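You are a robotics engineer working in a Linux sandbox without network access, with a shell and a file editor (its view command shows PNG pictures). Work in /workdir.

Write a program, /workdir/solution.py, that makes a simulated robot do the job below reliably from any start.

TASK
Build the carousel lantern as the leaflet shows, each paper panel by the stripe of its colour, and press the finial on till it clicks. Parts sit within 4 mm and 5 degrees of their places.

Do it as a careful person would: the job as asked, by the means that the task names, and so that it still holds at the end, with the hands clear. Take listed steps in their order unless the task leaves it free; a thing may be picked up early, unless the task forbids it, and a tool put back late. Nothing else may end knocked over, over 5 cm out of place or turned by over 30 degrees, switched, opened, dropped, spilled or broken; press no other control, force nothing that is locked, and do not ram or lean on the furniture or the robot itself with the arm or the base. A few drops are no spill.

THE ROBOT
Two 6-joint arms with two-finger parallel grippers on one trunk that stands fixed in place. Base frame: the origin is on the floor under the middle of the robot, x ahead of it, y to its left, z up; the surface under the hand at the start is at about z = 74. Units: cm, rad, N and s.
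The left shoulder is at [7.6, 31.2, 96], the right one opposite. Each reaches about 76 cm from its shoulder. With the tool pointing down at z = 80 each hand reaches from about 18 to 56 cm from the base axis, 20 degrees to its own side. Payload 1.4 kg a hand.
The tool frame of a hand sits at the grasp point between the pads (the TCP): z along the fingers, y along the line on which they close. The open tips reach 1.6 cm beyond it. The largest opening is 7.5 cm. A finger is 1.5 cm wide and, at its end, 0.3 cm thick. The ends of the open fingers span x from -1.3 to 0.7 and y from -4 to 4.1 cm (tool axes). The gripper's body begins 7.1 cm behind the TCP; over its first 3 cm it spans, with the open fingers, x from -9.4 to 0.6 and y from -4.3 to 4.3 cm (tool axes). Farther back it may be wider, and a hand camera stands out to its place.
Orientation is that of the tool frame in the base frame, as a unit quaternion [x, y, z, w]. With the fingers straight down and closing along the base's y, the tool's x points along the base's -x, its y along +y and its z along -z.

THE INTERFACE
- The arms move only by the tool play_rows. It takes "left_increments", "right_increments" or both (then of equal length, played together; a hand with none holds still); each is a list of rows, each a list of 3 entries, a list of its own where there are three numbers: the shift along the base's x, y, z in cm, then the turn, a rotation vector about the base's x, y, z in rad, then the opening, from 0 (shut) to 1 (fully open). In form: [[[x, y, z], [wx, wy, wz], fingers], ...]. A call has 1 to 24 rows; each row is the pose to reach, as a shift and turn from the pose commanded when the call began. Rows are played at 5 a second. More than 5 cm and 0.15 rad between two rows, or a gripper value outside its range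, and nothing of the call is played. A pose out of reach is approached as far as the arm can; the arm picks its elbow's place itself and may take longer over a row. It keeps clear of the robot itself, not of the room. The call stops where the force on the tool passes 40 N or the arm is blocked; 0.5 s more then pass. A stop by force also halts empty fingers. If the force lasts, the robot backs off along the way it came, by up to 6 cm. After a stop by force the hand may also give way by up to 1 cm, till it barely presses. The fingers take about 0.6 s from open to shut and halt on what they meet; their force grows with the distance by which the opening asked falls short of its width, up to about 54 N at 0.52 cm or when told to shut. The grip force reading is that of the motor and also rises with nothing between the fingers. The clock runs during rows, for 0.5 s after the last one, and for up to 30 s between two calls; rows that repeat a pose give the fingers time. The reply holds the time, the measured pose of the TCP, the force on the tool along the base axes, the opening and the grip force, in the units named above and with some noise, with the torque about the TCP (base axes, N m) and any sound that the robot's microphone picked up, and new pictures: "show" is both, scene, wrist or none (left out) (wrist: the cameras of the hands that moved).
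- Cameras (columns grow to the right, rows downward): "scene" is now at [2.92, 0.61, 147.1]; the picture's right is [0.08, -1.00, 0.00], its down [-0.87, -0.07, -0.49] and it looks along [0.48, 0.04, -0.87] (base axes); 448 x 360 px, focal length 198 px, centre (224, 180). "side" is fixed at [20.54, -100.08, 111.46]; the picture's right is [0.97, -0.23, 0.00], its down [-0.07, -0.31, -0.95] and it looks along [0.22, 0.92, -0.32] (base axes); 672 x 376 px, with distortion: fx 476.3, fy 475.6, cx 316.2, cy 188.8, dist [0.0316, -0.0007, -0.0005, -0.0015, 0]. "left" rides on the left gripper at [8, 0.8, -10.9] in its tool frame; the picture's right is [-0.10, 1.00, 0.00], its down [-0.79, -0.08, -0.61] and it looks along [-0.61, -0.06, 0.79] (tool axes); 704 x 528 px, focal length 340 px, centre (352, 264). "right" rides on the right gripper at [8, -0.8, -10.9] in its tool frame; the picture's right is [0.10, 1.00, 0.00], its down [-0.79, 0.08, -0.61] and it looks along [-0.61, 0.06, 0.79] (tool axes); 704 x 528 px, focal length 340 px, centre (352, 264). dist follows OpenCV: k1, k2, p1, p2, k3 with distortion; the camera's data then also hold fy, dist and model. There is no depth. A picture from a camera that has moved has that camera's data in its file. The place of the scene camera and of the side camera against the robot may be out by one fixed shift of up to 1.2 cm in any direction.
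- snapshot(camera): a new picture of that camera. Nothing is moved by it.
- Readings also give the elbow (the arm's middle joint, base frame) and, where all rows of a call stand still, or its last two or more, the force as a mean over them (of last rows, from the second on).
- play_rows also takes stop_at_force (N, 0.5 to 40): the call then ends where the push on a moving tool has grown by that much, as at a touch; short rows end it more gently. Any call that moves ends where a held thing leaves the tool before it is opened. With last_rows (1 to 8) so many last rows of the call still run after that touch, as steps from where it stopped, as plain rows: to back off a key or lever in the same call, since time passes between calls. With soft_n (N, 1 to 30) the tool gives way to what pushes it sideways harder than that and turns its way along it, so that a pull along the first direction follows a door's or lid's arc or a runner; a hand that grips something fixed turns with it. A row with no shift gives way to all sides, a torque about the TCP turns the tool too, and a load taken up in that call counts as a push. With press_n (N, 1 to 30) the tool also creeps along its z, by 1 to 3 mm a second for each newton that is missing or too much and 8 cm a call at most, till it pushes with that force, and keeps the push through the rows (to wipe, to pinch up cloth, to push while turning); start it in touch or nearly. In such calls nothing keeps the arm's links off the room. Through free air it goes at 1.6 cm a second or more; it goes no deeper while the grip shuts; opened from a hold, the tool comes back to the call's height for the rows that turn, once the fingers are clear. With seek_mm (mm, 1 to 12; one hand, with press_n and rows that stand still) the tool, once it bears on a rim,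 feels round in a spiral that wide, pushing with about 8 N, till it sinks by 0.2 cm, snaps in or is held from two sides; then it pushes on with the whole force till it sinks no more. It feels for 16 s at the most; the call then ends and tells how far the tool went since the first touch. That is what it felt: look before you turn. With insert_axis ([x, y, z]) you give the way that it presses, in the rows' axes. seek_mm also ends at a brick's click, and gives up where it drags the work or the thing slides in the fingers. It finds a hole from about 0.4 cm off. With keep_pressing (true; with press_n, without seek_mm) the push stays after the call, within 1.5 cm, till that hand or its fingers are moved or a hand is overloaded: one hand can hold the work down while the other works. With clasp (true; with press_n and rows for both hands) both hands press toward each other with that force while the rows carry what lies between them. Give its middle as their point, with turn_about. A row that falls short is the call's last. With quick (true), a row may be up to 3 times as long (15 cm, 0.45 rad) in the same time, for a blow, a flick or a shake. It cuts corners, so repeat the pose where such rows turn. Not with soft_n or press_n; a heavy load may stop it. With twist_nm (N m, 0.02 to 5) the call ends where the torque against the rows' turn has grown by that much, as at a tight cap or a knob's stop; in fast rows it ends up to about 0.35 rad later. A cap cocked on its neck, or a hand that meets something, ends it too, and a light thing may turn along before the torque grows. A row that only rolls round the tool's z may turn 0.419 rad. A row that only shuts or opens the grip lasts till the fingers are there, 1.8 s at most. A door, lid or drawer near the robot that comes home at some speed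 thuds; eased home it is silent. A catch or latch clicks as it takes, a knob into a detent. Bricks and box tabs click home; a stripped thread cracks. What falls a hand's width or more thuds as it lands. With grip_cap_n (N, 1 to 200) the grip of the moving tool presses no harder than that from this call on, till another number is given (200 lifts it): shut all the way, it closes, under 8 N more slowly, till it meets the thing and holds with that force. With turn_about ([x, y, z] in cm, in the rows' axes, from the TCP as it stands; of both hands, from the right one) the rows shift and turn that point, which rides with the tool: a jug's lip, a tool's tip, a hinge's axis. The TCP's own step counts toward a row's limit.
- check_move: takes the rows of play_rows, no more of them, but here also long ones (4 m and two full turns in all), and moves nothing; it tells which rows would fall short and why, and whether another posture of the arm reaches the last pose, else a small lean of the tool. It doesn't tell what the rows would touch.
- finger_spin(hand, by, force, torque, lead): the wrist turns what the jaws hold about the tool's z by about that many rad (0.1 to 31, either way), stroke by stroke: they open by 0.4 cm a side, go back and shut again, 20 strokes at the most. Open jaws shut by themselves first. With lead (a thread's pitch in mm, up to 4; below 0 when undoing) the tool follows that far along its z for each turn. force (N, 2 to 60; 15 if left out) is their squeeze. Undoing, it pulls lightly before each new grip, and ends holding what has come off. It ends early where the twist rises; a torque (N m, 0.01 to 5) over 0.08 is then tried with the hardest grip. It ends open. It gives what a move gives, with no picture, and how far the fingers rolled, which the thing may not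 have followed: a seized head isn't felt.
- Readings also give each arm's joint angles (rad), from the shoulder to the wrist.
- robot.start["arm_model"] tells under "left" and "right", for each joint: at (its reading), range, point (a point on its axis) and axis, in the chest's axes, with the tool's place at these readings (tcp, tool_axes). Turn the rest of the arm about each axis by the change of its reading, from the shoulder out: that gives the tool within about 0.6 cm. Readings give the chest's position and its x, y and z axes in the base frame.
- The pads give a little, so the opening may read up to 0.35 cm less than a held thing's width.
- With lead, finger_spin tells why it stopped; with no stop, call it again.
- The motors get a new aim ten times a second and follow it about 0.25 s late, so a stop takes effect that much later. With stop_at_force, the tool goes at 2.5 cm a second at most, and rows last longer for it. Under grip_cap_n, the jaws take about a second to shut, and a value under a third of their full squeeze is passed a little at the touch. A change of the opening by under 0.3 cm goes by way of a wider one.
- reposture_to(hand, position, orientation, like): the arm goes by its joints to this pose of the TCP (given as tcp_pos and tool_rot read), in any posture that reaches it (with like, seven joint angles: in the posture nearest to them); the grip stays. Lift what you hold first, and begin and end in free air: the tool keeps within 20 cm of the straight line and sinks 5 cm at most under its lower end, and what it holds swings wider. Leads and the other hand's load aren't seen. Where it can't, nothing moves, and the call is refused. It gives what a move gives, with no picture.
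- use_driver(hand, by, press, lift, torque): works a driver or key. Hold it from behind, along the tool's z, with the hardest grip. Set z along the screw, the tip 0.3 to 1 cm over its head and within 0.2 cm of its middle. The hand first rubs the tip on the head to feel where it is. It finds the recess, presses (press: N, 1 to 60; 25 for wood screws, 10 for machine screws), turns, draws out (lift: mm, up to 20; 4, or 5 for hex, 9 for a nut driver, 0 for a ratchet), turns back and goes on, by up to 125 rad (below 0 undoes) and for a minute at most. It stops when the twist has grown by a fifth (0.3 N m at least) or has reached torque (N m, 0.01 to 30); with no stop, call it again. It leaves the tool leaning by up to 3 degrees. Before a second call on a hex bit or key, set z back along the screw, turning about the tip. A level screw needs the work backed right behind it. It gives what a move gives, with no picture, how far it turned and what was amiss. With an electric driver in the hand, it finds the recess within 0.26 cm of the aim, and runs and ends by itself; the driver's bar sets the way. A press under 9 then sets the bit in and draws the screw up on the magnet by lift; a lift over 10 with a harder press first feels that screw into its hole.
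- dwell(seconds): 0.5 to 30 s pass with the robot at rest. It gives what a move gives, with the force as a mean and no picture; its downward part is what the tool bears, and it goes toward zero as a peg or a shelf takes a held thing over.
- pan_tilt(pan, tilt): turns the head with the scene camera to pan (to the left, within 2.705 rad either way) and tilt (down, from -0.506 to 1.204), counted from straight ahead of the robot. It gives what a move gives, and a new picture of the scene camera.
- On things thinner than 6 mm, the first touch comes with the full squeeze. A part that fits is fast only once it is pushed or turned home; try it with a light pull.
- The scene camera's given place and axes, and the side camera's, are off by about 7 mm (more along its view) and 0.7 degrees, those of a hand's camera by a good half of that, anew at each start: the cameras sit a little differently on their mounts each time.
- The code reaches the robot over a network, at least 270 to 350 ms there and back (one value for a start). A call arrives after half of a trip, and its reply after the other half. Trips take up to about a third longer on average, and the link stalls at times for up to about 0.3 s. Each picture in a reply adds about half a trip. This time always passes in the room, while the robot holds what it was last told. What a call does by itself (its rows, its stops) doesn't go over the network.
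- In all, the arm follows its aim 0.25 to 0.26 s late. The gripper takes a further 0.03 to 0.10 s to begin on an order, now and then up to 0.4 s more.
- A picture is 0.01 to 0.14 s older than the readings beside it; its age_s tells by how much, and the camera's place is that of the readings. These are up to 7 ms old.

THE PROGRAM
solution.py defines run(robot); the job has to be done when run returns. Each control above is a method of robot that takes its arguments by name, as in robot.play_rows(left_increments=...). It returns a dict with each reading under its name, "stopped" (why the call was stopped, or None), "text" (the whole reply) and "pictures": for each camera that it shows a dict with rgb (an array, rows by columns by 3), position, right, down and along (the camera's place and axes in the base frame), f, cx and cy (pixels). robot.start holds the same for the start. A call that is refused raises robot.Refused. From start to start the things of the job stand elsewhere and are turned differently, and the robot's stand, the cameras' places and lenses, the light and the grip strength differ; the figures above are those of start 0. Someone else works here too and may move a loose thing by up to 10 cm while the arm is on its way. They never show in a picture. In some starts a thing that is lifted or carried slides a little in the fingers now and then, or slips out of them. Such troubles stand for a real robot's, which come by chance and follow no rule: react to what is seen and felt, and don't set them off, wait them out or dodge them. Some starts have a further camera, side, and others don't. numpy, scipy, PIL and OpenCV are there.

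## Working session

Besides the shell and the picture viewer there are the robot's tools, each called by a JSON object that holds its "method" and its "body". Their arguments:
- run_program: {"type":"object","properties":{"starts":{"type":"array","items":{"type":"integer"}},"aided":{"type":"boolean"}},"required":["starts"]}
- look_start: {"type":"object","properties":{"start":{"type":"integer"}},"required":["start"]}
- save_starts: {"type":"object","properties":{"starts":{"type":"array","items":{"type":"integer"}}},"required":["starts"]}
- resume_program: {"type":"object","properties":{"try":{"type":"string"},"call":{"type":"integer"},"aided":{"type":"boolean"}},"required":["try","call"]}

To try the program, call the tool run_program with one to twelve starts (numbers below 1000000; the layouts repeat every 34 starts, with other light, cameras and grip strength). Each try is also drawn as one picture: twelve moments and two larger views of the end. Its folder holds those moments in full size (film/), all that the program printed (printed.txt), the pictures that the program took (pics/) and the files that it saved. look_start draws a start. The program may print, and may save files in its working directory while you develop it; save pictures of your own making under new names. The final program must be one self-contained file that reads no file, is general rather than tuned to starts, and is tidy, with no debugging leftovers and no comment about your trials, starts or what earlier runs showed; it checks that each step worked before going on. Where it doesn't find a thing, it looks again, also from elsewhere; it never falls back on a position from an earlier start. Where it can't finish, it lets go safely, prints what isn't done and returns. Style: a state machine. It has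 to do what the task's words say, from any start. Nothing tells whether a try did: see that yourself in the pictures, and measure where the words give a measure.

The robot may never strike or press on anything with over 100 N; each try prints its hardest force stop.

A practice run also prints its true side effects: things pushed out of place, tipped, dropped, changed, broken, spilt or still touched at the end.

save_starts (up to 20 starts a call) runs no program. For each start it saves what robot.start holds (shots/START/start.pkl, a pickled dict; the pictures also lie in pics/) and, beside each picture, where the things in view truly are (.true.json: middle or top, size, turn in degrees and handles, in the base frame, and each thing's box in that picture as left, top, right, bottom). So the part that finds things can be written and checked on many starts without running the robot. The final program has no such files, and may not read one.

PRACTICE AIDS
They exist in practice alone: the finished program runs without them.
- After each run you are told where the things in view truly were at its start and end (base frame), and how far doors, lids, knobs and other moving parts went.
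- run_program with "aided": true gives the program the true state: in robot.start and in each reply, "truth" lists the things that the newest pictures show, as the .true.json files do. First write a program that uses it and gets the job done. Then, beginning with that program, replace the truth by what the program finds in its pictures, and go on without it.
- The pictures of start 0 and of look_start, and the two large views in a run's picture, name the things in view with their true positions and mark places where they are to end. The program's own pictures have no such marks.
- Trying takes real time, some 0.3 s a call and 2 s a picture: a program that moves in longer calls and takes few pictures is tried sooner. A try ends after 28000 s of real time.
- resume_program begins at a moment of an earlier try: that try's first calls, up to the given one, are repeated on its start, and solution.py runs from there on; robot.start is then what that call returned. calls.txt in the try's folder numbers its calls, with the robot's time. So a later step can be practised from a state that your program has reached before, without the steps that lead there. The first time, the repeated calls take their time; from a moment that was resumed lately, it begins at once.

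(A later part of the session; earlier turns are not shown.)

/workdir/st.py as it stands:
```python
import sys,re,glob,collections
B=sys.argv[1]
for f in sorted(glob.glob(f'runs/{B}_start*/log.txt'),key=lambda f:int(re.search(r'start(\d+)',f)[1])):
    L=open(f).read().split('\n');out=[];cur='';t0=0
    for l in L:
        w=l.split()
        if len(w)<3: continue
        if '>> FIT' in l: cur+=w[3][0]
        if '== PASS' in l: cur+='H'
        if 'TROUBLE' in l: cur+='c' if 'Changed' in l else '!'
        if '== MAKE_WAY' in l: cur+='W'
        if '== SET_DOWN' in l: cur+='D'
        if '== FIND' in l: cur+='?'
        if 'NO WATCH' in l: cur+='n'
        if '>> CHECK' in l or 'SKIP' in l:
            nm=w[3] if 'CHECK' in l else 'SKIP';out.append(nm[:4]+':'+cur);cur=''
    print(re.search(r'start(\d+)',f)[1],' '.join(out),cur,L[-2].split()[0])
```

{"method": "run_program", "body": {"starts": [34,35,40,41,44,48,49,52,53,56,58,59]}}

```text
start 34: the program ran to its end; ended at 1616 s after 876 calls; force stops 0; side effects: none; picture: runs/017_start34/film.png
truly, at the start (base frame, cm): lantern base middle [43.1, -11.4, 75.4], turned -94.0 degrees; grooved post middle [32.8, 15.5, 83.0], turned -90.0 degrees; grooved post middle [38.6, 15.5, 83.0], turned -90.0 degrees; grooved post middle [44.4, 15.5, 83.0], turned -90.0 degrees; grooved post middle [50.2, 15.5, 83.0], turned -90.0 degrees; green paper panel middle [33.0, 28.0, 81.2], turned -90.0 degrees; red paper panel middle [38.8, 28.0, 81.2], turned -90.0 degrees; blue paper panel middle [44.6, 28.0, 81.2], turned -90.0 degrees; yellow paper panel middle [50.4, 28.0, 81.2], turned -90.0 degrees; tea light middle [55.3, 20.2, 75.3], turned -96.0 degrees; tea light middle [24.0, 23.3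, 74.9], turned 148.0 degrees; bamboo spindle middle [50.2, 8.0, 80.4], turned -90.0 degrees; carp carousel middle [41.0, -29.6, 77.6], turned -97.0 degrees; top frame middle [48.9, -48.1, 76.6], turned 105.0 degrees; lotus finial middle [27.7, -20.6, 76.0], turned 179.0 degrees; bamboo board middle [41.5, 19.5, 75.6], turned -90.0 degrees
truly, at the end (base frame, cm): lantern base middle [43.1, -11.4, 75.4], turned -94.0 degrees; grooved post middle [49.6, -18.8, 83.0], turned 87.0 degrees; grooved post middle [50.5, -4.9, 83.0], turned 176.0 degrees; grooved post middle [35.6, -18.0, 83.0], turned -4.0 degrees; grooved post middle [36.5, -4.0, 83.0], turned -94.0 degrees; green paper panel middle [50.0, -11.9, 83.2], turned -94.0 degrees; red paper panel middle [36.1, -11.0, 83.2], turned -94.0 degrees; blue paper panel middle [43.6, -4.5, 83.2], turned -4.0 degrees; yellow paper panel middle [42.6, -18.4, 83.2], turned 177.0 degrees; tea light middle [42.8, -15.1, 77.1], turned -73.0 degrees; tea light middle [43.4, -7.9, 77.1], turned 173.0 degrees; bamboo spindle middle [43.1, -11.4, 80.4], turned -168.0 degrees; carp carousel middle [43.1, -11.4, 85.3], turned -101.0 degrees; top frame middle [43.1, -11.5, 90.7], turned 87.0 degrees; lotus finial middle [43.1, -11.5, 92.7], turned 178.0 degrees; bamboo board middle [42.6, -43.0, 77.3], turned -86.0 degrees
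The lantern is built and the finial has clicked.

start 35: the program ran to its end; ended at 1310 s after 806 calls; force stops 0; side effects: none; picture: runs/017_start35/film.png
truly, at the start (base frame, cm): lantern base middle [45.4, -6.4, 75.4], turned -109.0 degrees; grooved post middle [37.8, 20.5, 83.0], turned -90.0 degrees; grooved post middle [43.6, 20.5, 83.0], turned -90.0 degrees; grooved post middle [49.4, 20.5, 83.0], turned -90.0 degrees; grooved post middle [55.2, 20.5, 83.0], turned -90.0 degrees; green paper panel middle [38.0, 33.0, 81.2], turned -90.0 degrees; red paper panel middle [43.8, 33.0, 81.2], turned -90.0 degrees; blue paper panel middle [49.6, 33.0, 81.2], turned -90.0 degrees; yellow paper panel middle [55.4, 33.0, 81.2], turned -90.0 degrees; tea light middle [44.2, 15.1, 75.7], turned -159.0 degrees; tea light middle [28.8, -9.7, 74.9], turned -17.0 degrees; bamboo spindle middle [55.2, 13.0, 80.4], turned -90.0 degrees; carp carousel middle [51.4, -28.0, 79.9], turned -85.0 degrees; top frame middle [47.4, -49.3, 76.6], turned 116.0 degrees; lotus finial middle [41.3, -31.3, 76.8], turned -107.0 degrees; bamboo board middle [46.5, 24.5, 75.6], turned -90.0 degrees
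truly, at the end (base frame, cm): lantern base middle [45.4, -6.4, 75.4], turned -109.0 degrees; grooved post middle [49.8, -15.3, 83.0], turned 71.0 degrees; grooved post middle [54.3, -2.0, 83.1], turned 161.0 degrees; grooved post middle [36.5, -10.8, 83.1], turned -19.0 degrees; grooved post middle [41.0, 2.5, 83.0], turned -109.0 degrees; green paper panel middle [52.0, -8.6, 83.2], turned -109.0 degrees; red paper panel middle [38.8, -4.1, 83.2], turned 71.0 degrees; blue paper panel middle [47.7, 0.2, 83.2], turned 161.0 degrees; yellow paper panel middle [43.2, -13.1, 83.2], turned 161.0 degrees; tea light middle [44.3, -9.8, 77.1], turned -146.0 degrees; tea light middle [46.6, -3.0, 77.1], turned 10.0 degrees; bamboo spindle middle [45.4, -6.4, 80.4], turned 177.0 degrees; carp carousel middle [45.4, -6.4, 85.3], turned -101.0 degrees; top frame middle [45.5, -6.4, 90.7], turned 161.0 degrees; lotus finial middle [45.5, -6.4, 92.7], turned -81.0 degrees; bamboo board middle [47.8, -38.9, 77.3], turned -85.0 degrees
The lantern is built and the finial has clicked.

start 40: the program ran to its end; ended at 1527 s after 888 calls; force stops 0; side effects: none; picture: runs/017_start40/film.png
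truly, at the start (base frame, cm): lantern base middle [41.7, -4.2, 75.4], turned 90.0 degrees; grooved post middle [37.8, 20.5, 83.0], turned -90.0 degrees; grooved post middle [43.6, 20.5, 83.0], turned -90.0 degrees; grooved post middle [49.4, 20.5, 83.0], turned -90.0 degrees; grooved post middle [55.2, 20.5, 83.0], turned -90.0 degrees; green paper panel middle [38.0, 33.0, 81.2], turned -90.0 degrees; red paper panel middle [43.8, 33.0, 81.2], turned -90.0 degrees; blue paper panel middle [49.6, 33.0, 81.2], turned -90.0 degrees; yellow paper panel middle [55.4, 33.0, 81.2], turned -90.0 degrees; tea light middle [31.8, 21.7, 74.9], turned -57.0 degrees; tea light middle [71.8, 18.1, 74.9], turned 37.0 degrees; bamboo spindle middle [55.2, 13.0, 80.4], turned -90.0 degrees; carp carousel middle [53.5, -22.6, 77.2], turned -157.0 degrees; top frame middle [46.8, -49.6, 76.6], turned -23.0 degrees; lotus finial middle [34.8, -26.2, 76.8], turned -35.0 degrees; bamboo board middle [43.4, -37.1, 77.3], turned -100.0 degrees
truly, at the end (base frame, cm): lantern base middle [46.9, 5.1, 75.4], turned 157.0 degrees; grooved post middle [56.1, 8.8, 83.0], turned 157.0 degrees; grooved post middle [43.2, 14.3, 83.0], turned -113.0 degrees; grooved post middle [50.6, -4.1, 83.0], turned 67.0 degrees; grooved post middle [37.7, 1.4, 83.0], turned -23.0 degrees; green paper panel middle [44.2, -1.4, 83.2], turned 157.0 degrees; red paper panel middle [43.2, 30.6, 77.0], turned -4.0 degrees; blue paper panel middle [38.4, -11.3, 74.2], turned 165.0 degrees; yellow paper panel middle [61.2, 45.4, 74.7], turned -92.0 degrees; tea light middle [43.5, 6.4, 77.1], turned -33.0 degrees; tea light middle [50.1, 3.7, 77.1], turned 33.0 degrees; bamboo spindle middle [46.8, 5.1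, 80.4], turned -75.0 degrees; carp carousel middle [46.8, 5.1, 85.3], turned -58.0 degrees; top frame middle [47.0, 5.1, 90.7], turned 67.0 degrees; lotus finial middle [47.0, 5.1, 92.7], turned -27.0 degrees; bamboo board middle [43.4, -37.1, 77.3], turned -100.0 degrees
Not done: red panel, blue panel, yellow panel (no hand can bring the blue panel to its place).

start 41: the program ran to its end; ended at 1841 s after 1097 calls; force stops 0; side effects: none; picture: runs/017_start41/film.png
truly, at the start (base frame, cm): lantern base middle [46.2, -18.0, 75.4], turned -93.0 degrees; grooved post middle [37.8, 10.5, 83.0], turned -90.0 degrees; grooved post middle [43.6, 10.5, 83.0], turned -90.0 degrees; grooved post middle [49.4, 10.5, 83.0], turned -90.0 degrees; grooved post middle [55.2, 10.5, 83.0], turned -90.0 degrees; green paper panel middle [38.0, 23.0, 81.2], turned -90.0 degrees; red paper panel middle [43.8, 23.0, 81.2], turned -90.0 degrees; blue paper panel middle [49.6, 23.0, 81.2], turned -90.0 degrees; yellow paper panel middle [55.4, 23.0, 81.2], turned -90.0 degrees; tea light middle [28.9, 16.7, 74.9], turned 35.0 degrees; tea light middle [35.8, 36.1, 74.9], turned -140.0 degrees; bamboo spindle middle [55.2, 3.0, 80.4], turned -90.0 degrees; carp carousel middle [42.6, -37.6, 77.6], turned 7.0 degrees; top frame middle [48.6, -59.0, 76.6], turned -31.0 degrees; lotus finial middle [30.0, -37.0, 76.0], turned -77.0 degrees; bamboo board middle [46.5, 14.5, 75.6], turned -90.0 degrees
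truly, at the end (base frame, cm): lantern base middle [45.1, -16.9, 75.4], turned -91.0 degrees; grooved post middle [52.1, -23.9, 83.1], turned 89.0 degrees; grooved post middle [52.2, -9.9, 83.1], turned 179.0 degrees; grooved post middle [38.0, -23.8, 83.1], turned -1.0 degrees; grooved post middle [38.2, -9.8, 83.1], turned -91.0 degrees; green paper panel middle [52.1, -16.9, 83.2], turned -90.0 degrees; red paper panel middle [38.1, -16.8, 83.2], turned -91.0 degrees; blue paper panel middle [45.3, -9.9, 83.2], turned -1.0 degrees; yellow paper panel middle [45.1, -23.9, 83.2], turned 179.0 degrees; tea light middle [45.3, -13.3, 77.1], turned -41.0 degrees; tea light middle [45.2, -20.6, 77.1], turned 125.0 degrees; bamboo spindle middle [45.1, -16.9, 80.4], turned -33.0 degrees; carp carousel middle [45.1, -16.8, 85.3], turned 4.0 degrees; top frame middle [45.2, -16.9, 90.7], turned -1.0 degrees; lotus finial middle [45.2, -16.9, 92.7], turned -77.0 degrees; bamboo board middle [47.3, -49.7, 77.3], turned -87.0 degrees
The lantern is built and the finial has clicked.

start 44: the program ran to its end; ended at 1479 s after 934 calls; force stops 0; side effects: none; picture: runs/017_start44/film.png
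truly, at the start (base frame, cm): lantern base middle [48.5, -10.3, 75.4], turned -88.0 degrees; grooved post middle [37.8, 15.5, 83.0], turned -90.0 degrees; grooved post middle [43.6, 15.5, 83.0], turned -90.0 degrees; grooved post middle [49.4, 15.5, 83.0], turned -90.0 degrees; grooved post middle [55.2, 15.5, 83.0], turned -90.0 degrees; green paper panel middle [38.0, 28.0, 81.2], turned -90.0 degrees; red paper panel middle [43.8, 28.0, 81.2], turned -90.0 degrees; blue paper panel middle [49.6, 28.0, 81.2], turned -90.0 degrees; yellow paper panel middle [55.4, 28.0, 81.2], turned -90.0 degrees; tea light middle [30.3, -14.7, 74.9], turned 60.0 degrees; tea light middle [37.5, 41.3, 74.9], turned 47.0 degrees; bamboo spindle middle [55.2, 8.0, 80.4], turned -90.0 degrees; carp carousel middle [47.7, -32.6, 79.9], turned -91.0 degrees; top frame middle [44.4, -53.6, 76.6], turned 149.0 degrees; lotus finial middle [32.6, -22.5, 76.0], turned -114.0 degrees; bamboo board middle [43.0, -43.0, 77.3], turned -91.0 degrees
truly, at the end (base frame, cm): lantern base middle [45.5, -10.5, 75.4], turned -88.0 degrees; grooved post middle [52.7, -17.3, 83.0], turned 92.0 degrees; grooved post middle [52.3, -3.3, 83.0], turned -178.0 degrees; grooved post middle [38.7, -17.7, 83.0], turned 2.0 degrees; grooved post middle [38.3, -3.7, 83.0], turned -88.0 degrees; green paper panel middle [52.5, -10.3, 83.2], turned -89.0 degrees; red paper panel middle [38.6, -10.6, 83.2], turned -88.0 degrees; blue paper panel middle [45.4, -3.5, 83.2], turned 2.0 degrees; yellow paper panel middle [45.8, -17.5, 83.2], turned -178.0 degrees; tea light middle [45.5, -7.0, 77.1], turned 89.0 degrees; tea light middle [45.7, -14.1, 77.1], turned -11.0 degrees; bamboo spindle middle [45.5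, -10.5, 80.4], turned -162.0 degrees; carp carousel middle [45.5, -10.5, 85.3], turned -89.0 degrees; top frame middle [45.6, -10.4, 90.7], turned -88.0 degrees; lotus finial middle [45.6, -10.4, 92.7], turned -24.0 degrees; bamboo board middle [43.0, -43.0, 77.3], turned -91.0 degrees
The lantern is built and the finial has clicked.

start 48: the program ran to its end; ended at 1584 s after 920 calls; force stops 0; side effects: none; picture: runs/017_start48/film.png
truly, at the start (base frame, cm): lantern base middle [49.7, -2.4, 75.4], turned 97.0 degrees; grooved post middle [38.2, 26.9, 83.0], turned -94.0 degrees; grooved post middle [44.0, 26.5, 83.0], turned -94.0 degrees; grooved post middle [49.8, 26.1, 83.0], turned -94.0 degrees; grooved post middle [55.5, 25.7, 83.0], turned -94.0 degrees; green paper panel middle [39.2, 39.4, 81.2], turned -94.0 degrees; red paper panel middle [45.0, 39.0, 81.2], turned -94.0 degrees; blue paper panel middle [50.8, 38.6, 81.2], turned -94.0 degrees; yellow paper panel middle [56.6, 38.2, 81.2], turned -94.0 degrees; tea light middle [34.2, 5.6, 74.9], turned -109.0 degrees; bamboo spindle middle [55.0, 18.2, 80.4], turned -94.0 degrees; carp carousel middle [49.2, -22.5, 79.9], turned -88.0 degrees; top frame middle [51.6, -46.6, 76.4], turned 28.0 degrees; lotus finial middle [35.1, -20.3, 76.8], turned -130.0 degrees; bamboo board middle [47.1, 30.3, 75.6], turned -94.0 degrees; bamboo board middle [45.0, -33.1, 77.3], turned -88.0 degrees
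truly, at the end (base frame, cm): lantern base middle [48.5, -2.2, 75.4], turned 97.0 degrees; grooved post middle [56.3, -8.3, 83.0], turned 97.0 degrees; grooved post middle [54.7, 5.6, 83.0], turned -173.0 degrees; grooved post middle [42.4, -10.0, 83.0], turned 7.0 degrees; grooved post middle [40.7, 3.9, 83.0], turned -83.0 degrees; green paper panel middle [41.5, -3.1, 83.2], turned 97.0 degrees; red paper panel middle [55.5, -1.3, 83.2], turned 97.0 degrees; blue paper panel middle [49.4, -9.1, 83.2], turned -173.0 degrees; yellow paper panel middle [47.7, 4.7, 83.2], turned -173.0 degrees; tea light middle [48.9, -5.8, 77.1], turned -61.0 degrees; bamboo spindle middle [48.5, -2.2, 80.4], turned -173.0 degrees; carp carousel middle [48.5, -2.2, 85.3], turned -95.0 degrees; top frame middle [48.6, -2.2, 90.7], turned 7.0 degrees; lotus finial middle [48.6, -2.2, 92.7], turned -128.0 degrees; bamboo board middle [45.0, -33.0, 77.3], turned -88.0 degrees; bamboo board middle [46.2, 29.1, 75.6], turned -89.0 degrees
truly, parts that move: socket breaker turns from -28 (shut) to 28 (open) degrees: 28 at the start, 28 to 28 on the way, 28 at the end
The lantern is built and the finial has clicked.

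start 49: the program ran to its end; ended at 1695 s after 1042 calls; force stops 0; side effects: none; picture: runs/017_start49/film.png
truly, at the start (base frame, cm): lantern base middle [49.5, -6.0, 75.4], turned -89.0 degrees; grooved post middle [37.8, 20.5, 83.0], turned -90.0 degrees; grooved post middle [43.6, 20.5, 83.0], turned -90.0 degrees; grooved post middle [49.4, 20.5, 83.0], turned -90.0 degrees; grooved post middle [55.2, 20.5, 83.0], turned -90.0 degrees; green paper panel middle [38.0, 33.0, 81.2], turned -90.0 degrees; red paper panel middle [43.8, 33.0, 81.2], turned -90.0 degrees; blue paper panel middle [49.6, 33.0, 81.2], turned -90.0 degrees; yellow paper panel middle [55.4, 33.0, 81.2], turned -90.0 degrees; tea light middle [32.1, -9.6, 74.9], turned -6.0 degrees; tea light middle [30.9, 12.6, 74.9], turned -48.0 degrees; bamboo spindle middle [55.2, 13.0, 80.4], turned -90.0 degrees; carp carousel middle [56.2, -27.4, 77.8], turned -102.0 degrees; top frame middle [46.0, -47.9, 76.6], turned 174.0 degrees; lotus finial middle [38.7, -19.9, 76.0], turned -96.0 degrees; bamboo board middle [47.0, -38.8, 77.3], turned -91.0 degrees
truly, at the end (base frame, cm): lantern base middle [46.5, -6.1, 75.4], turned -89.0 degrees; grooved post middle [53.7, -13.0, 83.1], turned 91.0 degrees; grooved post middle [53.3, 1.1, 83.0], turned -178.0 degrees; grooved post middle [39.7, -13.3, 83.1], turned 1.0 degrees; grooved post middle [39.3, 0.7, 83.1], turned -89.0 degrees; green paper panel middle [53.5, -5.9, 83.2], turned -88.0 degrees; red paper panel middle [39.5, -6.3, 83.2], turned 91.0 degrees; blue paper panel middle [46.4, 0.9, 83.2], turned -178.0 degrees; yellow paper panel middle [46.7, -13.1, 83.2], turned -178.0 degrees; tea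 light middle [46.5, -2.7, 77.1], turned 64.0 degrees; tea light middle [46.7, -9.7, 77.1], turned -6.0 degrees; bamboo spindle middle [46.5, -6.2, 80.4], turned -163.0 degrees; carp carousel middle [46.5, -6.1, 85.3], turned -99.0 degrees; top frame middle [46.6, -6.1, 90.7], turned -89.0 degrees; lotus finial middle [46.6, -6.1, 92.7], turned 165.0 degrees; bamboo board middle [47.0, -38.8, 77.3], turned -91.0 degrees
The lantern is built and the finial has clicked.

start 52: the program ran to its end; ended at 1431 s after 861 calls; force stops 0; side effects: none; picture: runs/017_start52/film.png
truly, at the start (base frame, cm): lantern base middle [48.9, -7.9, 75.4], turned -99.0 degrees; grooved post middle [37.8, 20.5, 83.0], turned -90.0 degrees; grooved post middle [43.6, 20.5, 83.0], turned -90.0 degrees; grooved post middle [49.4, 20.5, 83.0], turned -90.0 degrees; grooved post middle [55.2, 20.5, 83.0], turned -90.0 degrees; green paper panel middle [38.0, 33.0, 81.2], turned -90.0 degrees; red paper panel middle [43.8, 33.0, 81.2], turned -90.0 degrees; blue paper panel middle [49.6, 33.0, 81.2], turned -90.0 degrees; yellow paper panel middle [55.4, 33.0, 81.2], turned -90.0 degrees; tea light middle [30.3, 8.1, 74.9], turned -93.0 degrees; tea light middle [32.7, -14.9, 74.9], turned -178.0 degrees; bamboo spindle middle [55.2, 13.0, 80.4], turned -90.0 degrees; carp carousel middle [43.5, -28.3, 77.6], turned -28.0 degrees; top frame middle [45.0, -49.6, 76.6], turned 1.0 degrees; lotus finial middle [28.3, -25.6, 75.4], turned 90.0 degrees; bamboo board middle [44.9, -39.3, 77.3], turned -90.0 degrees
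truly, at the end (base frame, cm): lantern base middle [46.7, -8.0, 75.4], turned -98.0 degrees; grooved post middle [52.7, -15.9, 83.1], turned 82.0 degrees; grooved post middle [54.6, -2.0, 83.1], turned 172.0 degrees; grooved post middle [38.8, -14.0, 83.0], turned -8.0 degrees; grooved post middle [40.7, -0.1, 83.0], turned -98.0 degrees; green paper panel middle [53.6, -9.0, 83.2], turned -98.0 degrees; red paper panel middle [39.8, -7.1, 83.2], turned 82.0 degrees; blue paper panel middle [47.7, -1.0, 83.2], turned 172.0 degrees; yellow paper panel middle [45.8, -15.0, 83.2], turned -8.0 degrees; tea light middle [46.3, -11.4, 77.1], turned 160.0 degrees; tea light middle [47.3, -4.4, 77.1], turned -155.0 degrees; bamboo spindle middle [46.7, -8.0, 80.4], turned -173.0 degrees; carp carousel middle [46.8, -8.0, 85.3], turned -38.0 degrees; top frame middle [46.7, -8.0, 90.7], turned 82.0 degrees; lotus finial middle [46.7, -8.0, 92.7], turned -69.0 degrees; bamboo board middle [44.9, -39.3, 77.3], turned -90.0 degrees
The lantern is built and the finial has clicked.

start 53: the program ran to its end; ended at 1254 s after 792 calls; force stops 0; side effects: none; picture: runs/017_start53/film.png
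truly, at the start (base frame, cm): lantern base middle [41.4, -13.8, 75.4], turned 177.0 degrees; grooved post middle [38.8, 13.7, 83.0], turned -78.0 degrees; grooved post middle [44.4, 14.9, 83.0], turned -78.0 degrees; grooved post middle [50.1, 16.1, 83.0], turned -78.0 degrees; grooved post middle [55.8, 17.3, 83.0], turned -78.0 degrees; green paper panel middle [36.3, 26.0, 81.2], turned -78.0 degrees; red paper panel middle [42.0, 27.2, 81.2], turned -78.0 degrees; blue paper panel middle [47.7, 28.4, 81.2], turned -78.0 degrees; yellow paper panel middle [53.3, 29.6, 81.2], turned -78.0 degrees; tea light middle [33.1, 16.8, 75.4], turned -146.0 degrees; tea light middle [64.1, 15.3, 74.9], turned 138.0 degrees; bamboo spindle middle [57.3, 10.0, 80.4], turned -78.0 degrees; carp carousel middle [50.5, -34.6, 79.9], turned -95.0 degrees; top frame middle [48.6, -58.1, 76.4], turned 7.0 degrees; lotus finial middle [35.0, -35.2, 76.8], turned -153.0 degrees; bamboo board middle [46.4, 19.5, 75.6], turned -78.0 degrees
truly, at the end (base frame, cm): lantern base middle [41.4, -13.8, 75.4], turned 177.0 degrees; grooved post middle [47.9, -21.3, 83.1], turned 87.0 degrees; grooved post middle [48.8, -7.3, 83.0], turned 176.0 degrees; grooved post middle [34.0, -20.4, 83.0], turned -4.0 degrees; grooved post middle [34.8, -6.4, 83.1], turned -93.0 degrees; green paper panel middle [40.9, -20.8, 83.2], turned 177.0 degrees; red paper panel middle [41.8, -6.8, 83.2], turned -4.0 degrees; blue paper panel middle [48.4, -14.2, 83.2], turned -94.0 degrees; yellow paper panel middle [34.4, -13.4, 83.2], turned -93.0 degrees; tea light middle [37.7, -13.7, 77.1], turned 119.0 degrees; tea light middle [45.0, -14.1, 77.1], turned -151.0 degrees; bamboo spindle middle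 [41.4, -13.8, 80.4], turned -109.0 degrees; carp carousel middle [41.4, -13.8, 85.3], turned -163.0 degrees; top frame middle [41.4, -13.8, 90.7], turned 86.0 degrees; lotus finial middle [41.4, -13.8, 92.7], turned -65.0 degrees; bamboo board middle [45.1, -44.6, 77.3], turned -95.0 degrees
truly, parts that move: socket breaker turns from -28 (shut) to 28 (open) degrees: 28 at the start, 28 to 28 on the way, 28 at the end
The lantern is built and the finial has clicked.

start 56: the program ran to its end; ended at 1850 s after 1098 calls; force stops 0; side effects: none; picture: runs/017_start56/film.png
truly, at the start (base frame, cm): lantern base middle [48.9, -5.4, 75.4], turned -85.0 degrees; grooved post middle [37.8, 20.5, 83.0], turned -90.0 degrees; grooved post middle [43.6, 20.5, 83.0], turned -90.0 degrees; grooved post middle [49.4, 20.5, 83.0], turned -90.0 degrees; grooved post middle [55.2, 20.5, 83.0], turned -90.0 degrees; green paper panel middle [38.0, 33.0, 81.2], turned -90.0 degrees; red paper panel middle [43.8, 33.0, 81.2], turned -90.0 degrees; blue paper panel middle [49.6, 33.0, 81.2], turned -90.0 degrees; yellow paper panel middle [55.4, 33.0, 81.2], turned -90.0 degrees; tea light middle [30.2, 18.7, 74.9], turned 161.0 degrees; tea light middle [73.6, 37.7, 74.9], turned -114.0 degrees; bamboo spindle middle [55.2, 13.0, 80.4], turned -90.0 degrees; carp carousel middle [53.1, -23.7, 77.8], turned -14.0 degrees; top frame middle [50.6, -50.2, 76.3], turned -97.0 degrees; lotus finial middle [43.7, -21.9, 76.8], turned -79.0 degrees; bamboo board middle [44.4, -36.4, 77.3], turned -86.0 degrees
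truly, at the end (base frame, cm): lantern base middle [45.6, -9.7, 75.4], turned -98.0 degrees; grooved post middle [51.5, -17.6, 83.0], turned 82.0 degrees; grooved post middle [53.5, -3.8, 83.0], turned 172.0 degrees; grooved post middle [37.6, -15.7, 83.0], turned -8.0 degrees; grooved post middle [39.6, -1.8, 83.0], turned -98.0 degrees; green paper panel middle [52.5, -10.7, 83.2], turned -98.0 degrees; red paper panel middle [38.6, -8.7, 83.2], turned 82.0 degrees; blue paper panel middle [46.5, -2.8, 83.2], turned 172.0 degrees; yellow paper panel middle [44.5, -16.7, 83.2], turned 172.0 degrees; tea light middle [45.1, -13.2, 77.1], turned 91.0 degrees; tea light middle [46.0, -6.1, 77.1], turned -169.0 degrees; bamboo spindle middle [45.6, -9.7, 80.4], turned -173.0 degrees; carp carousel middle [45.6, -9.7, 85.3], turned -118.0 degrees; top frame middle [45.5, -9.7, 90.7], turned -8.0 degrees; lotus finial middle [45.5, -9.7, 92.7], turned -118.0 degrees; bamboo board middle [44.1, -37.9, 77.3], turned -88.0 degrees
The lantern is built and the finial has clicked.

start 58: the program ran to its end; ended at 2292 s after 1331 calls; force stops 0; side effects: none; picture: runs/017_start58/film.png
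truly, at the start (base frame, cm): lantern base middle [53.1, -16.9, 75.4], turned -106.0 degrees; grooved post middle [42.8, 10.5, 83.0], turned -90.0 degrees; grooved post middle [48.6, 10.5, 83.0], turned -90.0 degrees; grooved post middle [54.4, 10.5, 83.0], turned -90.0 degrees; grooved post middle [60.2, 10.5, 83.0], turned -90.0 degrees; green paper panel middle [43.0, 23.0, 81.2], turned -90.0 degrees; red paper panel middle [48.8, 23.0, 81.2], turned -90.0 degrees; blue paper panel middle [54.6, 23.0, 81.2], turned -90.0 degrees; yellow paper panel middle [60.4, 23.0, 81.2], turned -90.0 degrees; tea light middle [69.7, 19.7, 74.9], turned -95.0 degrees; tea light middle [46.1, 37.2, 74.9], turned 123.0 degrees; bamboo spindle middle [60.2, 3.0, 80.4], turned -90.0 degrees; carp carousel middle [47.0, -41.5, 77.6], turned -168.0 degrees; top frame middle [45.9, -62.3, 76.5], turned -144.0 degrees; lotus finial middle [37.8, -39.0, 76.8], turned -111.0 degrees; bamboo board middle [50.1, -49.4, 77.3], turned -90.0 degrees
truly, at the end (base frame, cm): lantern base middle [50.4, -17.1, 75.4], turned -107.0 degrees; grooved post middle [55.2, -25.8, 83.1], turned 73.0 degrees; grooved post middle [59.2, -12.4, 83.0], turned 163.0 degrees; grooved post middle [41.7, -21.8, 83.0], turned -16.0 degrees; grooved post middle [45.7, -8.4, 83.1], turned -107.0 degrees; green paper panel middle [57.2, -19.1, 83.2], turned -107.0 degrees; red paper panel middle [43.8, -15.1, 83.2], turned -107.0 degrees; blue paper panel middle [52.5, -10.4, 83.2], turned 163.0 degrees; yellow paper panel middle [48.5, -23.8, 83.2], turned 163.0 degrees; tea light middle [49.5, -20.5, 77.1], turned -89.0 degrees; bamboo spindle middle [50.5, -17.1, 80.4], turned -33.0 degrees; carp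 carousel middle [50.5, -17.1, 85.3], turned 176.0 degrees; top frame middle [50.5, -17.1, 90.7], turned -106.0 degrees; lotus finial middle [50.5, -17.1, 92.7], turned -140.0 degrees; bamboo board middle [50.1, -49.4, 77.3], turned -90.0 degrees
The lantern is built and the finial has clicked.
Not done: the rack is not back in its place.

start 59: the program ran to its end; ended at 1193 s after 712 calls; force stops 0; side effects: none; picture: runs/017_start59/film.png
truly, at the start (base frame, cm): lantern base middle [43.7, -7.7, 75.4], turned -84.0 degrees; grooved post middle [32.8, 20.5, 83.0], turned -90.0 degrees; grooved post middle [38.6, 20.5, 83.0], turned -90.0 degrees; grooved post middle [44.4, 20.5, 83.0], turned -90.0 degrees; grooved post middle [50.2, 20.5, 83.0], turned -90.0 degrees; green paper panel middle [33.0, 33.0, 81.2], turned -90.0 degrees; red paper panel middle [38.8, 33.0, 81.2], turned -90.0 degrees; blue paper panel middle [44.6, 33.0, 81.2], turned -90.0 degrees; yellow paper panel middle [50.4, 33.0, 81.2], turned -90.0 degrees; tea light middle [22.4, 26.0, 74.9], turned -25.0 degrees; tea light middle [24.4, 11.8, 74.9], turned -39.0 degrees; bamboo spindle middle [50.2, 13.0, 80.4], turned -90.0 degrees; carp carousel middle [44.1, -27.6, 79.9], turned -94.0 degrees; top frame middle [37.1, -50.0, 76.5], turned 52.0 degrees; lotus finial middle [34.0, -23.6, 76.8], turned -50.0 degrees; bamboo board middle [41.5, 24.5, 75.6], turned -90.0 degrees
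truly, at the end (base frame, cm): lantern base middle [41.8, -7.6, 75.4], turned -85.0 degrees; grooved post middle [49.3, -14.1, 83.0], turned 94.0 degrees; grooved post middle [48.2, 0.0, 83.1], turned -175.0 degrees; grooved post middle [35.4, -15.2, 83.1], turned 5.0 degrees; grooved post middle [34.2, -1.2, 83.0], turned -85.0 degrees; green paper panel middle [48.8, -7.0, 83.2], turned -85.0 degrees; red paper panel middle [34.8, -8.3, 83.2], turned 95.0 degrees; blue paper panel middle [41.2, -0.7, 83.2], turned -175.0 degrees; yellow paper panel middle [58.0, 11.3, 75.3], turned -97.0 degrees; tea light middle [41.6, -4.1, 77.1], turned 111.0 degrees; tea light middle [42.2, -11.2, 77.1], turned -16.0 degrees; bamboo spindle middle [41.8, -7.6, 80.4], turned -172.0 degrees; carp carousel middle [41.8, -7.6, 85.3], turned -92.0 degrees; top frame middle [41.8, -7.7, 90.7], turned -175.0 degrees; lotus finial middle [41.8, -7.7, 92.7], turned -60.0 degrees; bamboo board middle [38.8, -37.8, 77.3], turned -94.0 degrees
Not done: yellow panel (the top frame has slid in the fingers).
```

```bash
cd /workdir; export OMP_NUM_THREADS=1 OPENBLAS_NUM_THREADS=1; python st.py 017; cat lg.sh
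```

```text
34 tea:??!??p tea:p spin:s caro:p post:!Hs post:s post:s post:s gree:p red:p blue:p yell:HHp top:p fini:p  1616
35 tea:?p tea:p spin:s caro:p post:Hs post:s post:s post:ss gree:p red:p blue:p yell:W?p top:p fini:p  1309
40 tea:??p tea:cp spin:s caro:p post:Hs post:s post:s post:s gree:p SKIP:pr!!!!!!! blue:!cp SKIP:!ccD!!!!!! SKIP:W!?W!?W!?W!?W! top:p fini:p  1527
41 tea:???p tea:pspsps spin:s caro:?p post:Hs post:s post:s post:s gree:p gree:!pr red:pr blue:pr yell:!p yell:!!?pr top:p fini:p  1841
44 tea:??p tea:p spin:s caro:?p post:Hs post:s post:s post:s gree:p red:p blue:p yell:W?p!prpspr!p top:p fini:p  1479
48 tea:?!??p tea:W?W?!c?p spin:s caro:?p post:Hs post:s post:s post:s gree:p red:p blue:p yell:p top:p fini:p  1584
49 tea:?p tea:p spin:s caro:?p post:Hs post:s post:s post:s gree:HcHprp!prps red:p blue:p yell:HHcHHp top:p fini:p  1694
52 tea:?p tea:p spin:s caro:?p post:Hs post:s post:s post:s gree:cp red:p blue:p yell:HH!Hprp top:p fini:p  1431
53 tea:???p tea:p spin:s caro:p post:s post:s post:s post:s gree:p red:p blue:HHp yell:p top:p fini:p  1254
56 tea:??p tea:W?p spin:s caro:?p post:Hs post:cs post:cHH!Hcs post:s gree:p red:p blue:p yell:Hcprpspr!Hp top:cp fini:p  1850
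58 tea:???cpspsps tea:W?ps spin:s caro:?p post:Hs post:s post:s post:s gree:p red:p blue:HHprpspr!prpspcp yell:prps top:?p fini:p  2291
59 tea:???p tea:p spin:s caro:?p post:Hs post:s post:s post:s gree:p red:p blue:p SKIP:!H!!?W!?W!?W!?W! top:cp fini:p  1193
awk -v a=$2 -v b=$3 '$1>=a && $1<=b' runs/${B:-015}_start$1/log.txt | grep -E "==|>>|TROUBLE|way |pick|held|MISS|regain|dragged|grip|FOUND|find|NOTE.*(reach|stopped)$4" | grep -v -E "== (FIT|SEAT|RECOVER|CHECK)" | cut -c1-170
```

```bash
cd /workdir; cat src/job.py
```

```text
# ---------------------------------------------------------------- the job, as a state machine

State = enum.Enum("State", "SURVEY CHOOSE FIND MAKE_WAY TAKE PASS_ON BRING FIT SEAT CLICK RELEASE CHECK "
                           "DRAW_NEAR TIDY INSPECT RECOVER SET_DOWN GIVE_UP PARK DONE")
PATIENCE = 7.0      # the setbacks allowed for one part
SLACKS = ((0.0, 0.0), (0.05, 2.0), (0.5, 8.0), (1.0, 12.0))      # how far a placing is skimped, and the cost of that
TRIES = 6           # the tries at a hole before the part is lifted and viewed anew


class Job:
    """Each state is a method that does one step, checks it, and gives the next state."""

    def __init__(self, robot):
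        self.rig = Rig(robot)
        self.kit = Kit(self.rig)
        self.hands = Hands(self.kit)
        self.search = Search(self.hands)
        self.part, self.sought, self.plan = None, None, None
        self.arms, self.goal, self.slack, self.tries = [], None, 0.0, 0
        self.is_surveyed, self.searched = False, set()
        self.setbacks, self.failures = collections.Counter(), 0      # for each part, and in the present hold
        self.trouble = None

    def run(self):
        state = State.SURVEY
        while state is not State.DONE:
            log('==', state.name, self.part and self.part.name, 'cpu', _time.process_time())  #D
            try:
                state = getattr(self, state.name.lower())()
            except Exception as trouble:
                log('TROUBLE', repr(trouble) if isinstance(trouble, Trouble) else _tb.format_exc())  #D
                state = self.after_trouble(state, trouble)
        self.report()

    def after_trouble(self, state, trouble):
        if state in (State.GIVE_UP, State.PARK):
            return State.PARK if state is State.GIVE_UP else State.DONE
        self.trouble = trouble
        self.setbacks[self.part] += 0.4 if isinstance(trouble, Changed) else 1.0
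        self.failures += state in (State.FIT, State.SEAT, State.CLICK) and not isinstance(trouble, Changed)
        return State.RECOVER if self.setbacks[self.part] < PATIENCE else State.GIVE_UP

    def holder(self):
        return next((arm for arm in self.rig.arms if arm.held is not None), None)

    def has_clicked(self):
        return self.part is self.kit.finial and self.rig.has_clicked

    def report(self):
        left = [part.name for part in self.kit.to_do()]
        if left:
            print("Not done: %s (%s)." % (", ".join(left), self.trouble))
        else:
            print("The lantern is built and the finial has clicked.")
        if self.rack_is_off():
            print("Not done: the rack is not back in its place.")

    def rack_is_off(self):
        rack = self.kit.rack
        return rack.is_known() and distance(rack.slid @ rack.pose(), rack.pose()) > 2.5

    # ---- getting ready

    def survey(self):
        if not self.search.overview():
            raise Trouble("the base or the rack is not found")
        self.search.calibrate()
        if not self.search.read_rack():
            self.search.find(self.kit.rack)
            raise Trouble("the rack is not seen clearly")
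        self.is_surveyed = True
        return State.CHOOSE

    def choose(self):
        """Picks the next part, the hand for it and the grip."""
        kit = self.kit
        parts = kit.next_parts()
        if not parts:
            return State.TIDY
        if self.part not in parts:
            self.part = parts[0]
        missing = [thing for thing in (kit.base, kit.rack) if thing.is_missed]
        missing += [thing for thing in kit.loose() if isinstance(thing, Part) and thing not in self.searched
                    and (not thing.is_known() or thing.hint or (thing in parts and not thing.is_sure()))]
        missing += [part for part in parts if not part.is_known() or part.hint or part.is_missed]
        if missing:
            self.sought = missing[0]
            return State.FIND
        parts = sorted(parts, key=lambda part: (part is not self.part or not self.setbacks[part], part.pose()[0, 3]))
        for part in parts:
            cost, *plan = Placing(part, part.next_places()).best_pick()
            log('pick', part.name, cost, plan and plan[0].hand)  #D
            if cost < math.inf:
                self.part, self.plan = part, plan
                return State.TAKE
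        self.part = parts[0]
        return State.MAKE_WAY

    def find(self):
        self.searched.add(self.sought)
        if not self.search.find(self.sought) and (self.sought in self.kit.next_parts() or self.sought.is_missed):
            self.setbacks[self.part] += 2.0
            raise Trouble("the %s is not found" % self.sought.name)
        return State.CHOOSE

    def make_way(self):
        """No hand can do the part as things stand: the rack or the base is slid a little, or the part is laid nearer."""
        kit, part = self.kit, self.part
        if Placing(part, part.next_places()).least_cost() == math.inf:
            carrier, goal = kit.base, best_slide(kit.base, lambda: hardest_placing(kit), 5.0)
        else:
            carrier, goal = kit.rack, best_slide(kit.rack, lambda: Placing(part, part.next_places()).best_pick()[0], 8.0)
        if goal is None:
            starts = [] if part.is_stowed else picks(part)
            if not starts:
                part.is_missed = True
                raise Trouble("no hand can bring the %s to its place" % part.name)
            self.plan = starts[0][1:3]
            return State.TAKE
        self.setbacks[part] += 0.4
        self.hands.drag(carrier, goal)
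        return State.CHOOSE if self.setbacks[part] < PATIENCE else State.GIVE_UP

    def draw_near(self):
        """With the spindle as a handle, draws the base to where all the rest can be placed."""
        goal = best_slide(self.kit.base, lambda: hardest_placing(self.kit), 5.0)
        if goal is not None:
            self.hands.drag(self.kit.base, goal)
        return State.CHOOSE

    # ---- one part

    def take(self):
        arm, hold = self.plan
        self.failures = 0
        self.hands.take(arm, self.part, hold)
        return State.BRING

    def bring(self):
        arm, part = self.holder(), self.part
        placing, hold = Placing(part, part.next_places()), inv(part.local)
        for self.slack, risk in SLACKS:
            cost, goal = placing.direct(arm, hold, self.slack)
            if cost < math.inf:
                break
        way = placing.best_way([(0.0, arm, hold)], (cost + risk + 4.0 * self.failures,))
        log('way', cost, way[0], len(way), 'slack', self.slack)  #D
        if len(way) > 1:
            self.plan = way[3:]
            return State.PASS_ON
        if cost == math.inf:
            return State.SET_DOWN
        self.arms, self.goal = self.hands.bring(arm, goal, self.slack)
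        self.tries, self.rig.has_clicked = 0, False
        return State.FIT

    def pass_on(self):
        self.setbacks[self.part] += 0.3
        self.hands.pass_on(self.holder(), *self.plan)
        self.failures = 0
        return State.BRING if self.setbacks[self.part] < PATIENCE else State.GIVE_UP

    def fit(self):
        """One try at getting the part's tips into their place."""
        arm, part = self.arms[0], self.part
        way = part.ways_in[self.tries % len(part.ways_in)]
        if way == "lean" and self.hands.can_lean(arm, self.goal):
            self.goal = self.hands.lean_in(self.arms, self.goal)
        else:
            offset = 0.15 * (self.tries > 1) * rot_z(RANDOM.uniform(0.0, 2 * math.pi))[0]
            self.goal = self.hands.lower_in(self.arms, self.goal, "stir" if way == "lean" else way, offset)
        log('>> FIT', way, part.name, show(inv(self.goal @ pose(part.entry * UP) @ part.mouth) @ part.pose() @ part.mouth), np.array(part.over(self.goal)))  #D
        if part.is_in(self.goal) or self.has_clicked():
            return State.SEAT
        self.tries += 1
        if self.tries == TRIES:
            raise Trouble("the %s does not go into its place" % part.name)
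        self.hands.lift_out(arm, self.goal, 1.2 - 0.3 * self.slack)
        self.kit.world.loosen(part, SLIDE, arm.tool)
        return State.FIT

    def seat(self):
        """Lowers the part to the bottom of its place, a few centimetres at a time."""
        arm, part = self.arms[0], self.part
        low = part.heights(self.slack)[0]
        height = part.over(self.goal)[1] - low
        aim = height - 3.2 if height > 4.0 else -0.2
        self.hands.carry(arm, [shifted(self.goal, (low + aim) * UP)], 0.5 if height > 4.0 else 0.3)
        self.goal = self.hands.measure(self.arms, self.goal)
        if part is self.kit.finial:
            return State.CLICK
        if aim < 0.0 and part.over(self.goal)[1] > low + 0.25:
            arm.press(part.local, 3.0)
            self.goal = self.hands.measure(self.arms, self.goal)
        aside, now = part.over(self.goal)
        log('>> SEAT', part.name, show(inv(self.goal) @ part.pose()), aside, now, np.array(arm.reply[arm.hand + '_contact_force']))  #D
        if aside > 0.6 or now - low > (height - 1.0 if aim > 0.0 else 0.45):
            raise Trouble("the %s sticks on its way down" % part.name)
        return State.SEAT if aim > 0.0 else State.RELEASE

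    def click(self):
        for force in (4.0, 8.0, 12.0, 17.0):
            if not self.has_clicked():
                self.arms[0].press(self.part.local, force)
        if not self.has_clicked():
            raise Trouble("the finial does not click")
        return State.RELEASE

    def release(self):
        self.hands.let_go(self.arms[0], self.kit.base)
        return State.CHECK

    def check(self):
        """Sees whether the part stays in its place with the hand away."""
        part = self.part
        is_seen = any([self.hands.look(arm, *part.bearers(), part)[part] for arm in self.arms])
        is_seen = self.search.make_sure(part, is_seen)
        log('>> CHECK', part.name, is_seen, show(inv(part.nearest_place(part.pose())) @ part.pose()))  #D
        if not self.has_clicked() and not (is_seen and part.is_right()):
            part.is_missed = not is_seen
            raise Trouble("the %s does not sit right" % part.name)
        self.kit.fix(part)
        return State.DRAW_NEAR if part is self.kit.spindle else State.CHOOSE

    # ---- the end

    def tidy(self):
        """Slides the rack back, if it was drawn far."""
        rack, self.part = self.kit.rack, None
        if not self.rack_is_off():
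            return State.INSPECT
        if not self.search.find(rack):
            raise Trouble("the rack is not found")
        goals = [between(rack.pose(), inv(rack.slid) @ rack.pose(), share) for share in (1.0, 0.85, 0.7, 0.55)]
        goal = next((T for T in goals if not in_the_way(rack, T) and best_handle(rack, T)[0] < math.inf), None)
        if goal is None:
            return State.INSPECT
        self.setbacks[None] += 1.0
        self.hands.drag(rack, goal)
        return State.TIDY if self.setbacks[None] < PATIENCE else State.INSPECT

    def inspect(self):
        """A last look at the whole lantern, from both sides."""
        kit = self.kit
        parts = [part for part in kit.panels + [kit.frame, kit.finial] if part.is_placed]
        for arm in self.rig.arms:
            wish = liking(-0.8 * SIDE[arm.hand], 60 * DEGREE)
            picture, _ = self.search.view(arm, around(kit.base.pose()[:3, 3] + 10 * UP, 8.0), 34.0, wish, kit.base)
            for part in parts if picture is not None else ():
                picture.locate(part)
            self.hands.rest(arm)
        for part in parts:
            self.search.make_sure(part, True)
            log('>> END', part.name, show(inv(part.nearest_place(part.pose())) @ part.pose()))  #D
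            if not part.is_right(0.0):
                part.is_placed, self.trouble = False, "it has shifted since it was placed"
        return State.PARK

    def recover(self):
        if self.has_clicked():
            self.kit.fix(self.part)
            return State.CHOOSE if self.holder() is None else State.RELEASE
        for arm in self.rig.arms:
            self.hands.come_clear(arm)
        if not self.is_surveyed:
            return State.SURVEY
        if self.holder() is None:
            return State.CHOOSE
        if self.failures:
            self.search.close_look(self.kit.base, self.kit.base.pose()[:3, 3], liking(None, 50 * DEGREE))
        return State.BRING if self.holder().held is self.part else State.SET_DOWN

    def set_down(self):
        """The part is of no use in this grip: it is laid down, to be taken anew."""
        self.setbacks[self.part] += 1.0
        self.hands.set_down(self.holder())
        return State.CHOOSE if self.setbacks[self.part] < PATIENCE else State.GIVE_UP

    def give_up(self):
        """Lets go of all, as gently as can be."""
        hands = self.hands
        if self.has_clicked() and self.holder() is not None:
            hands.let_go(self.holder(), self.kit.base)
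        steps = (hands.come_clear, hands.set_down, hands.put_down_here, hands.rest, hands.put_down_here)
        for arm, step in itertools.product(self.rig.arms, steps):
            if arm.held is not None or step == hands.come_clear:
                with contextlib.suppress(Trouble):
                    step(arm)
        if self.is_surveyed and self.part is not None and self.part not in (self.kit.spindle, self.kit.frame): log('SKIP', self.part.name); [s.remove(self.part) for s in self.kit.steps if self.part in s and s.__class__ is list]; self.part = None; return State.CHOOSE  #D
        return State.PARK

    def park(self):
        for arm in self.rig.arms:
            self.hands.rest(arm)
        return State.DONE


def run(robot):
    robot = instrument(robot)  #D
    Job(robot).run()
```

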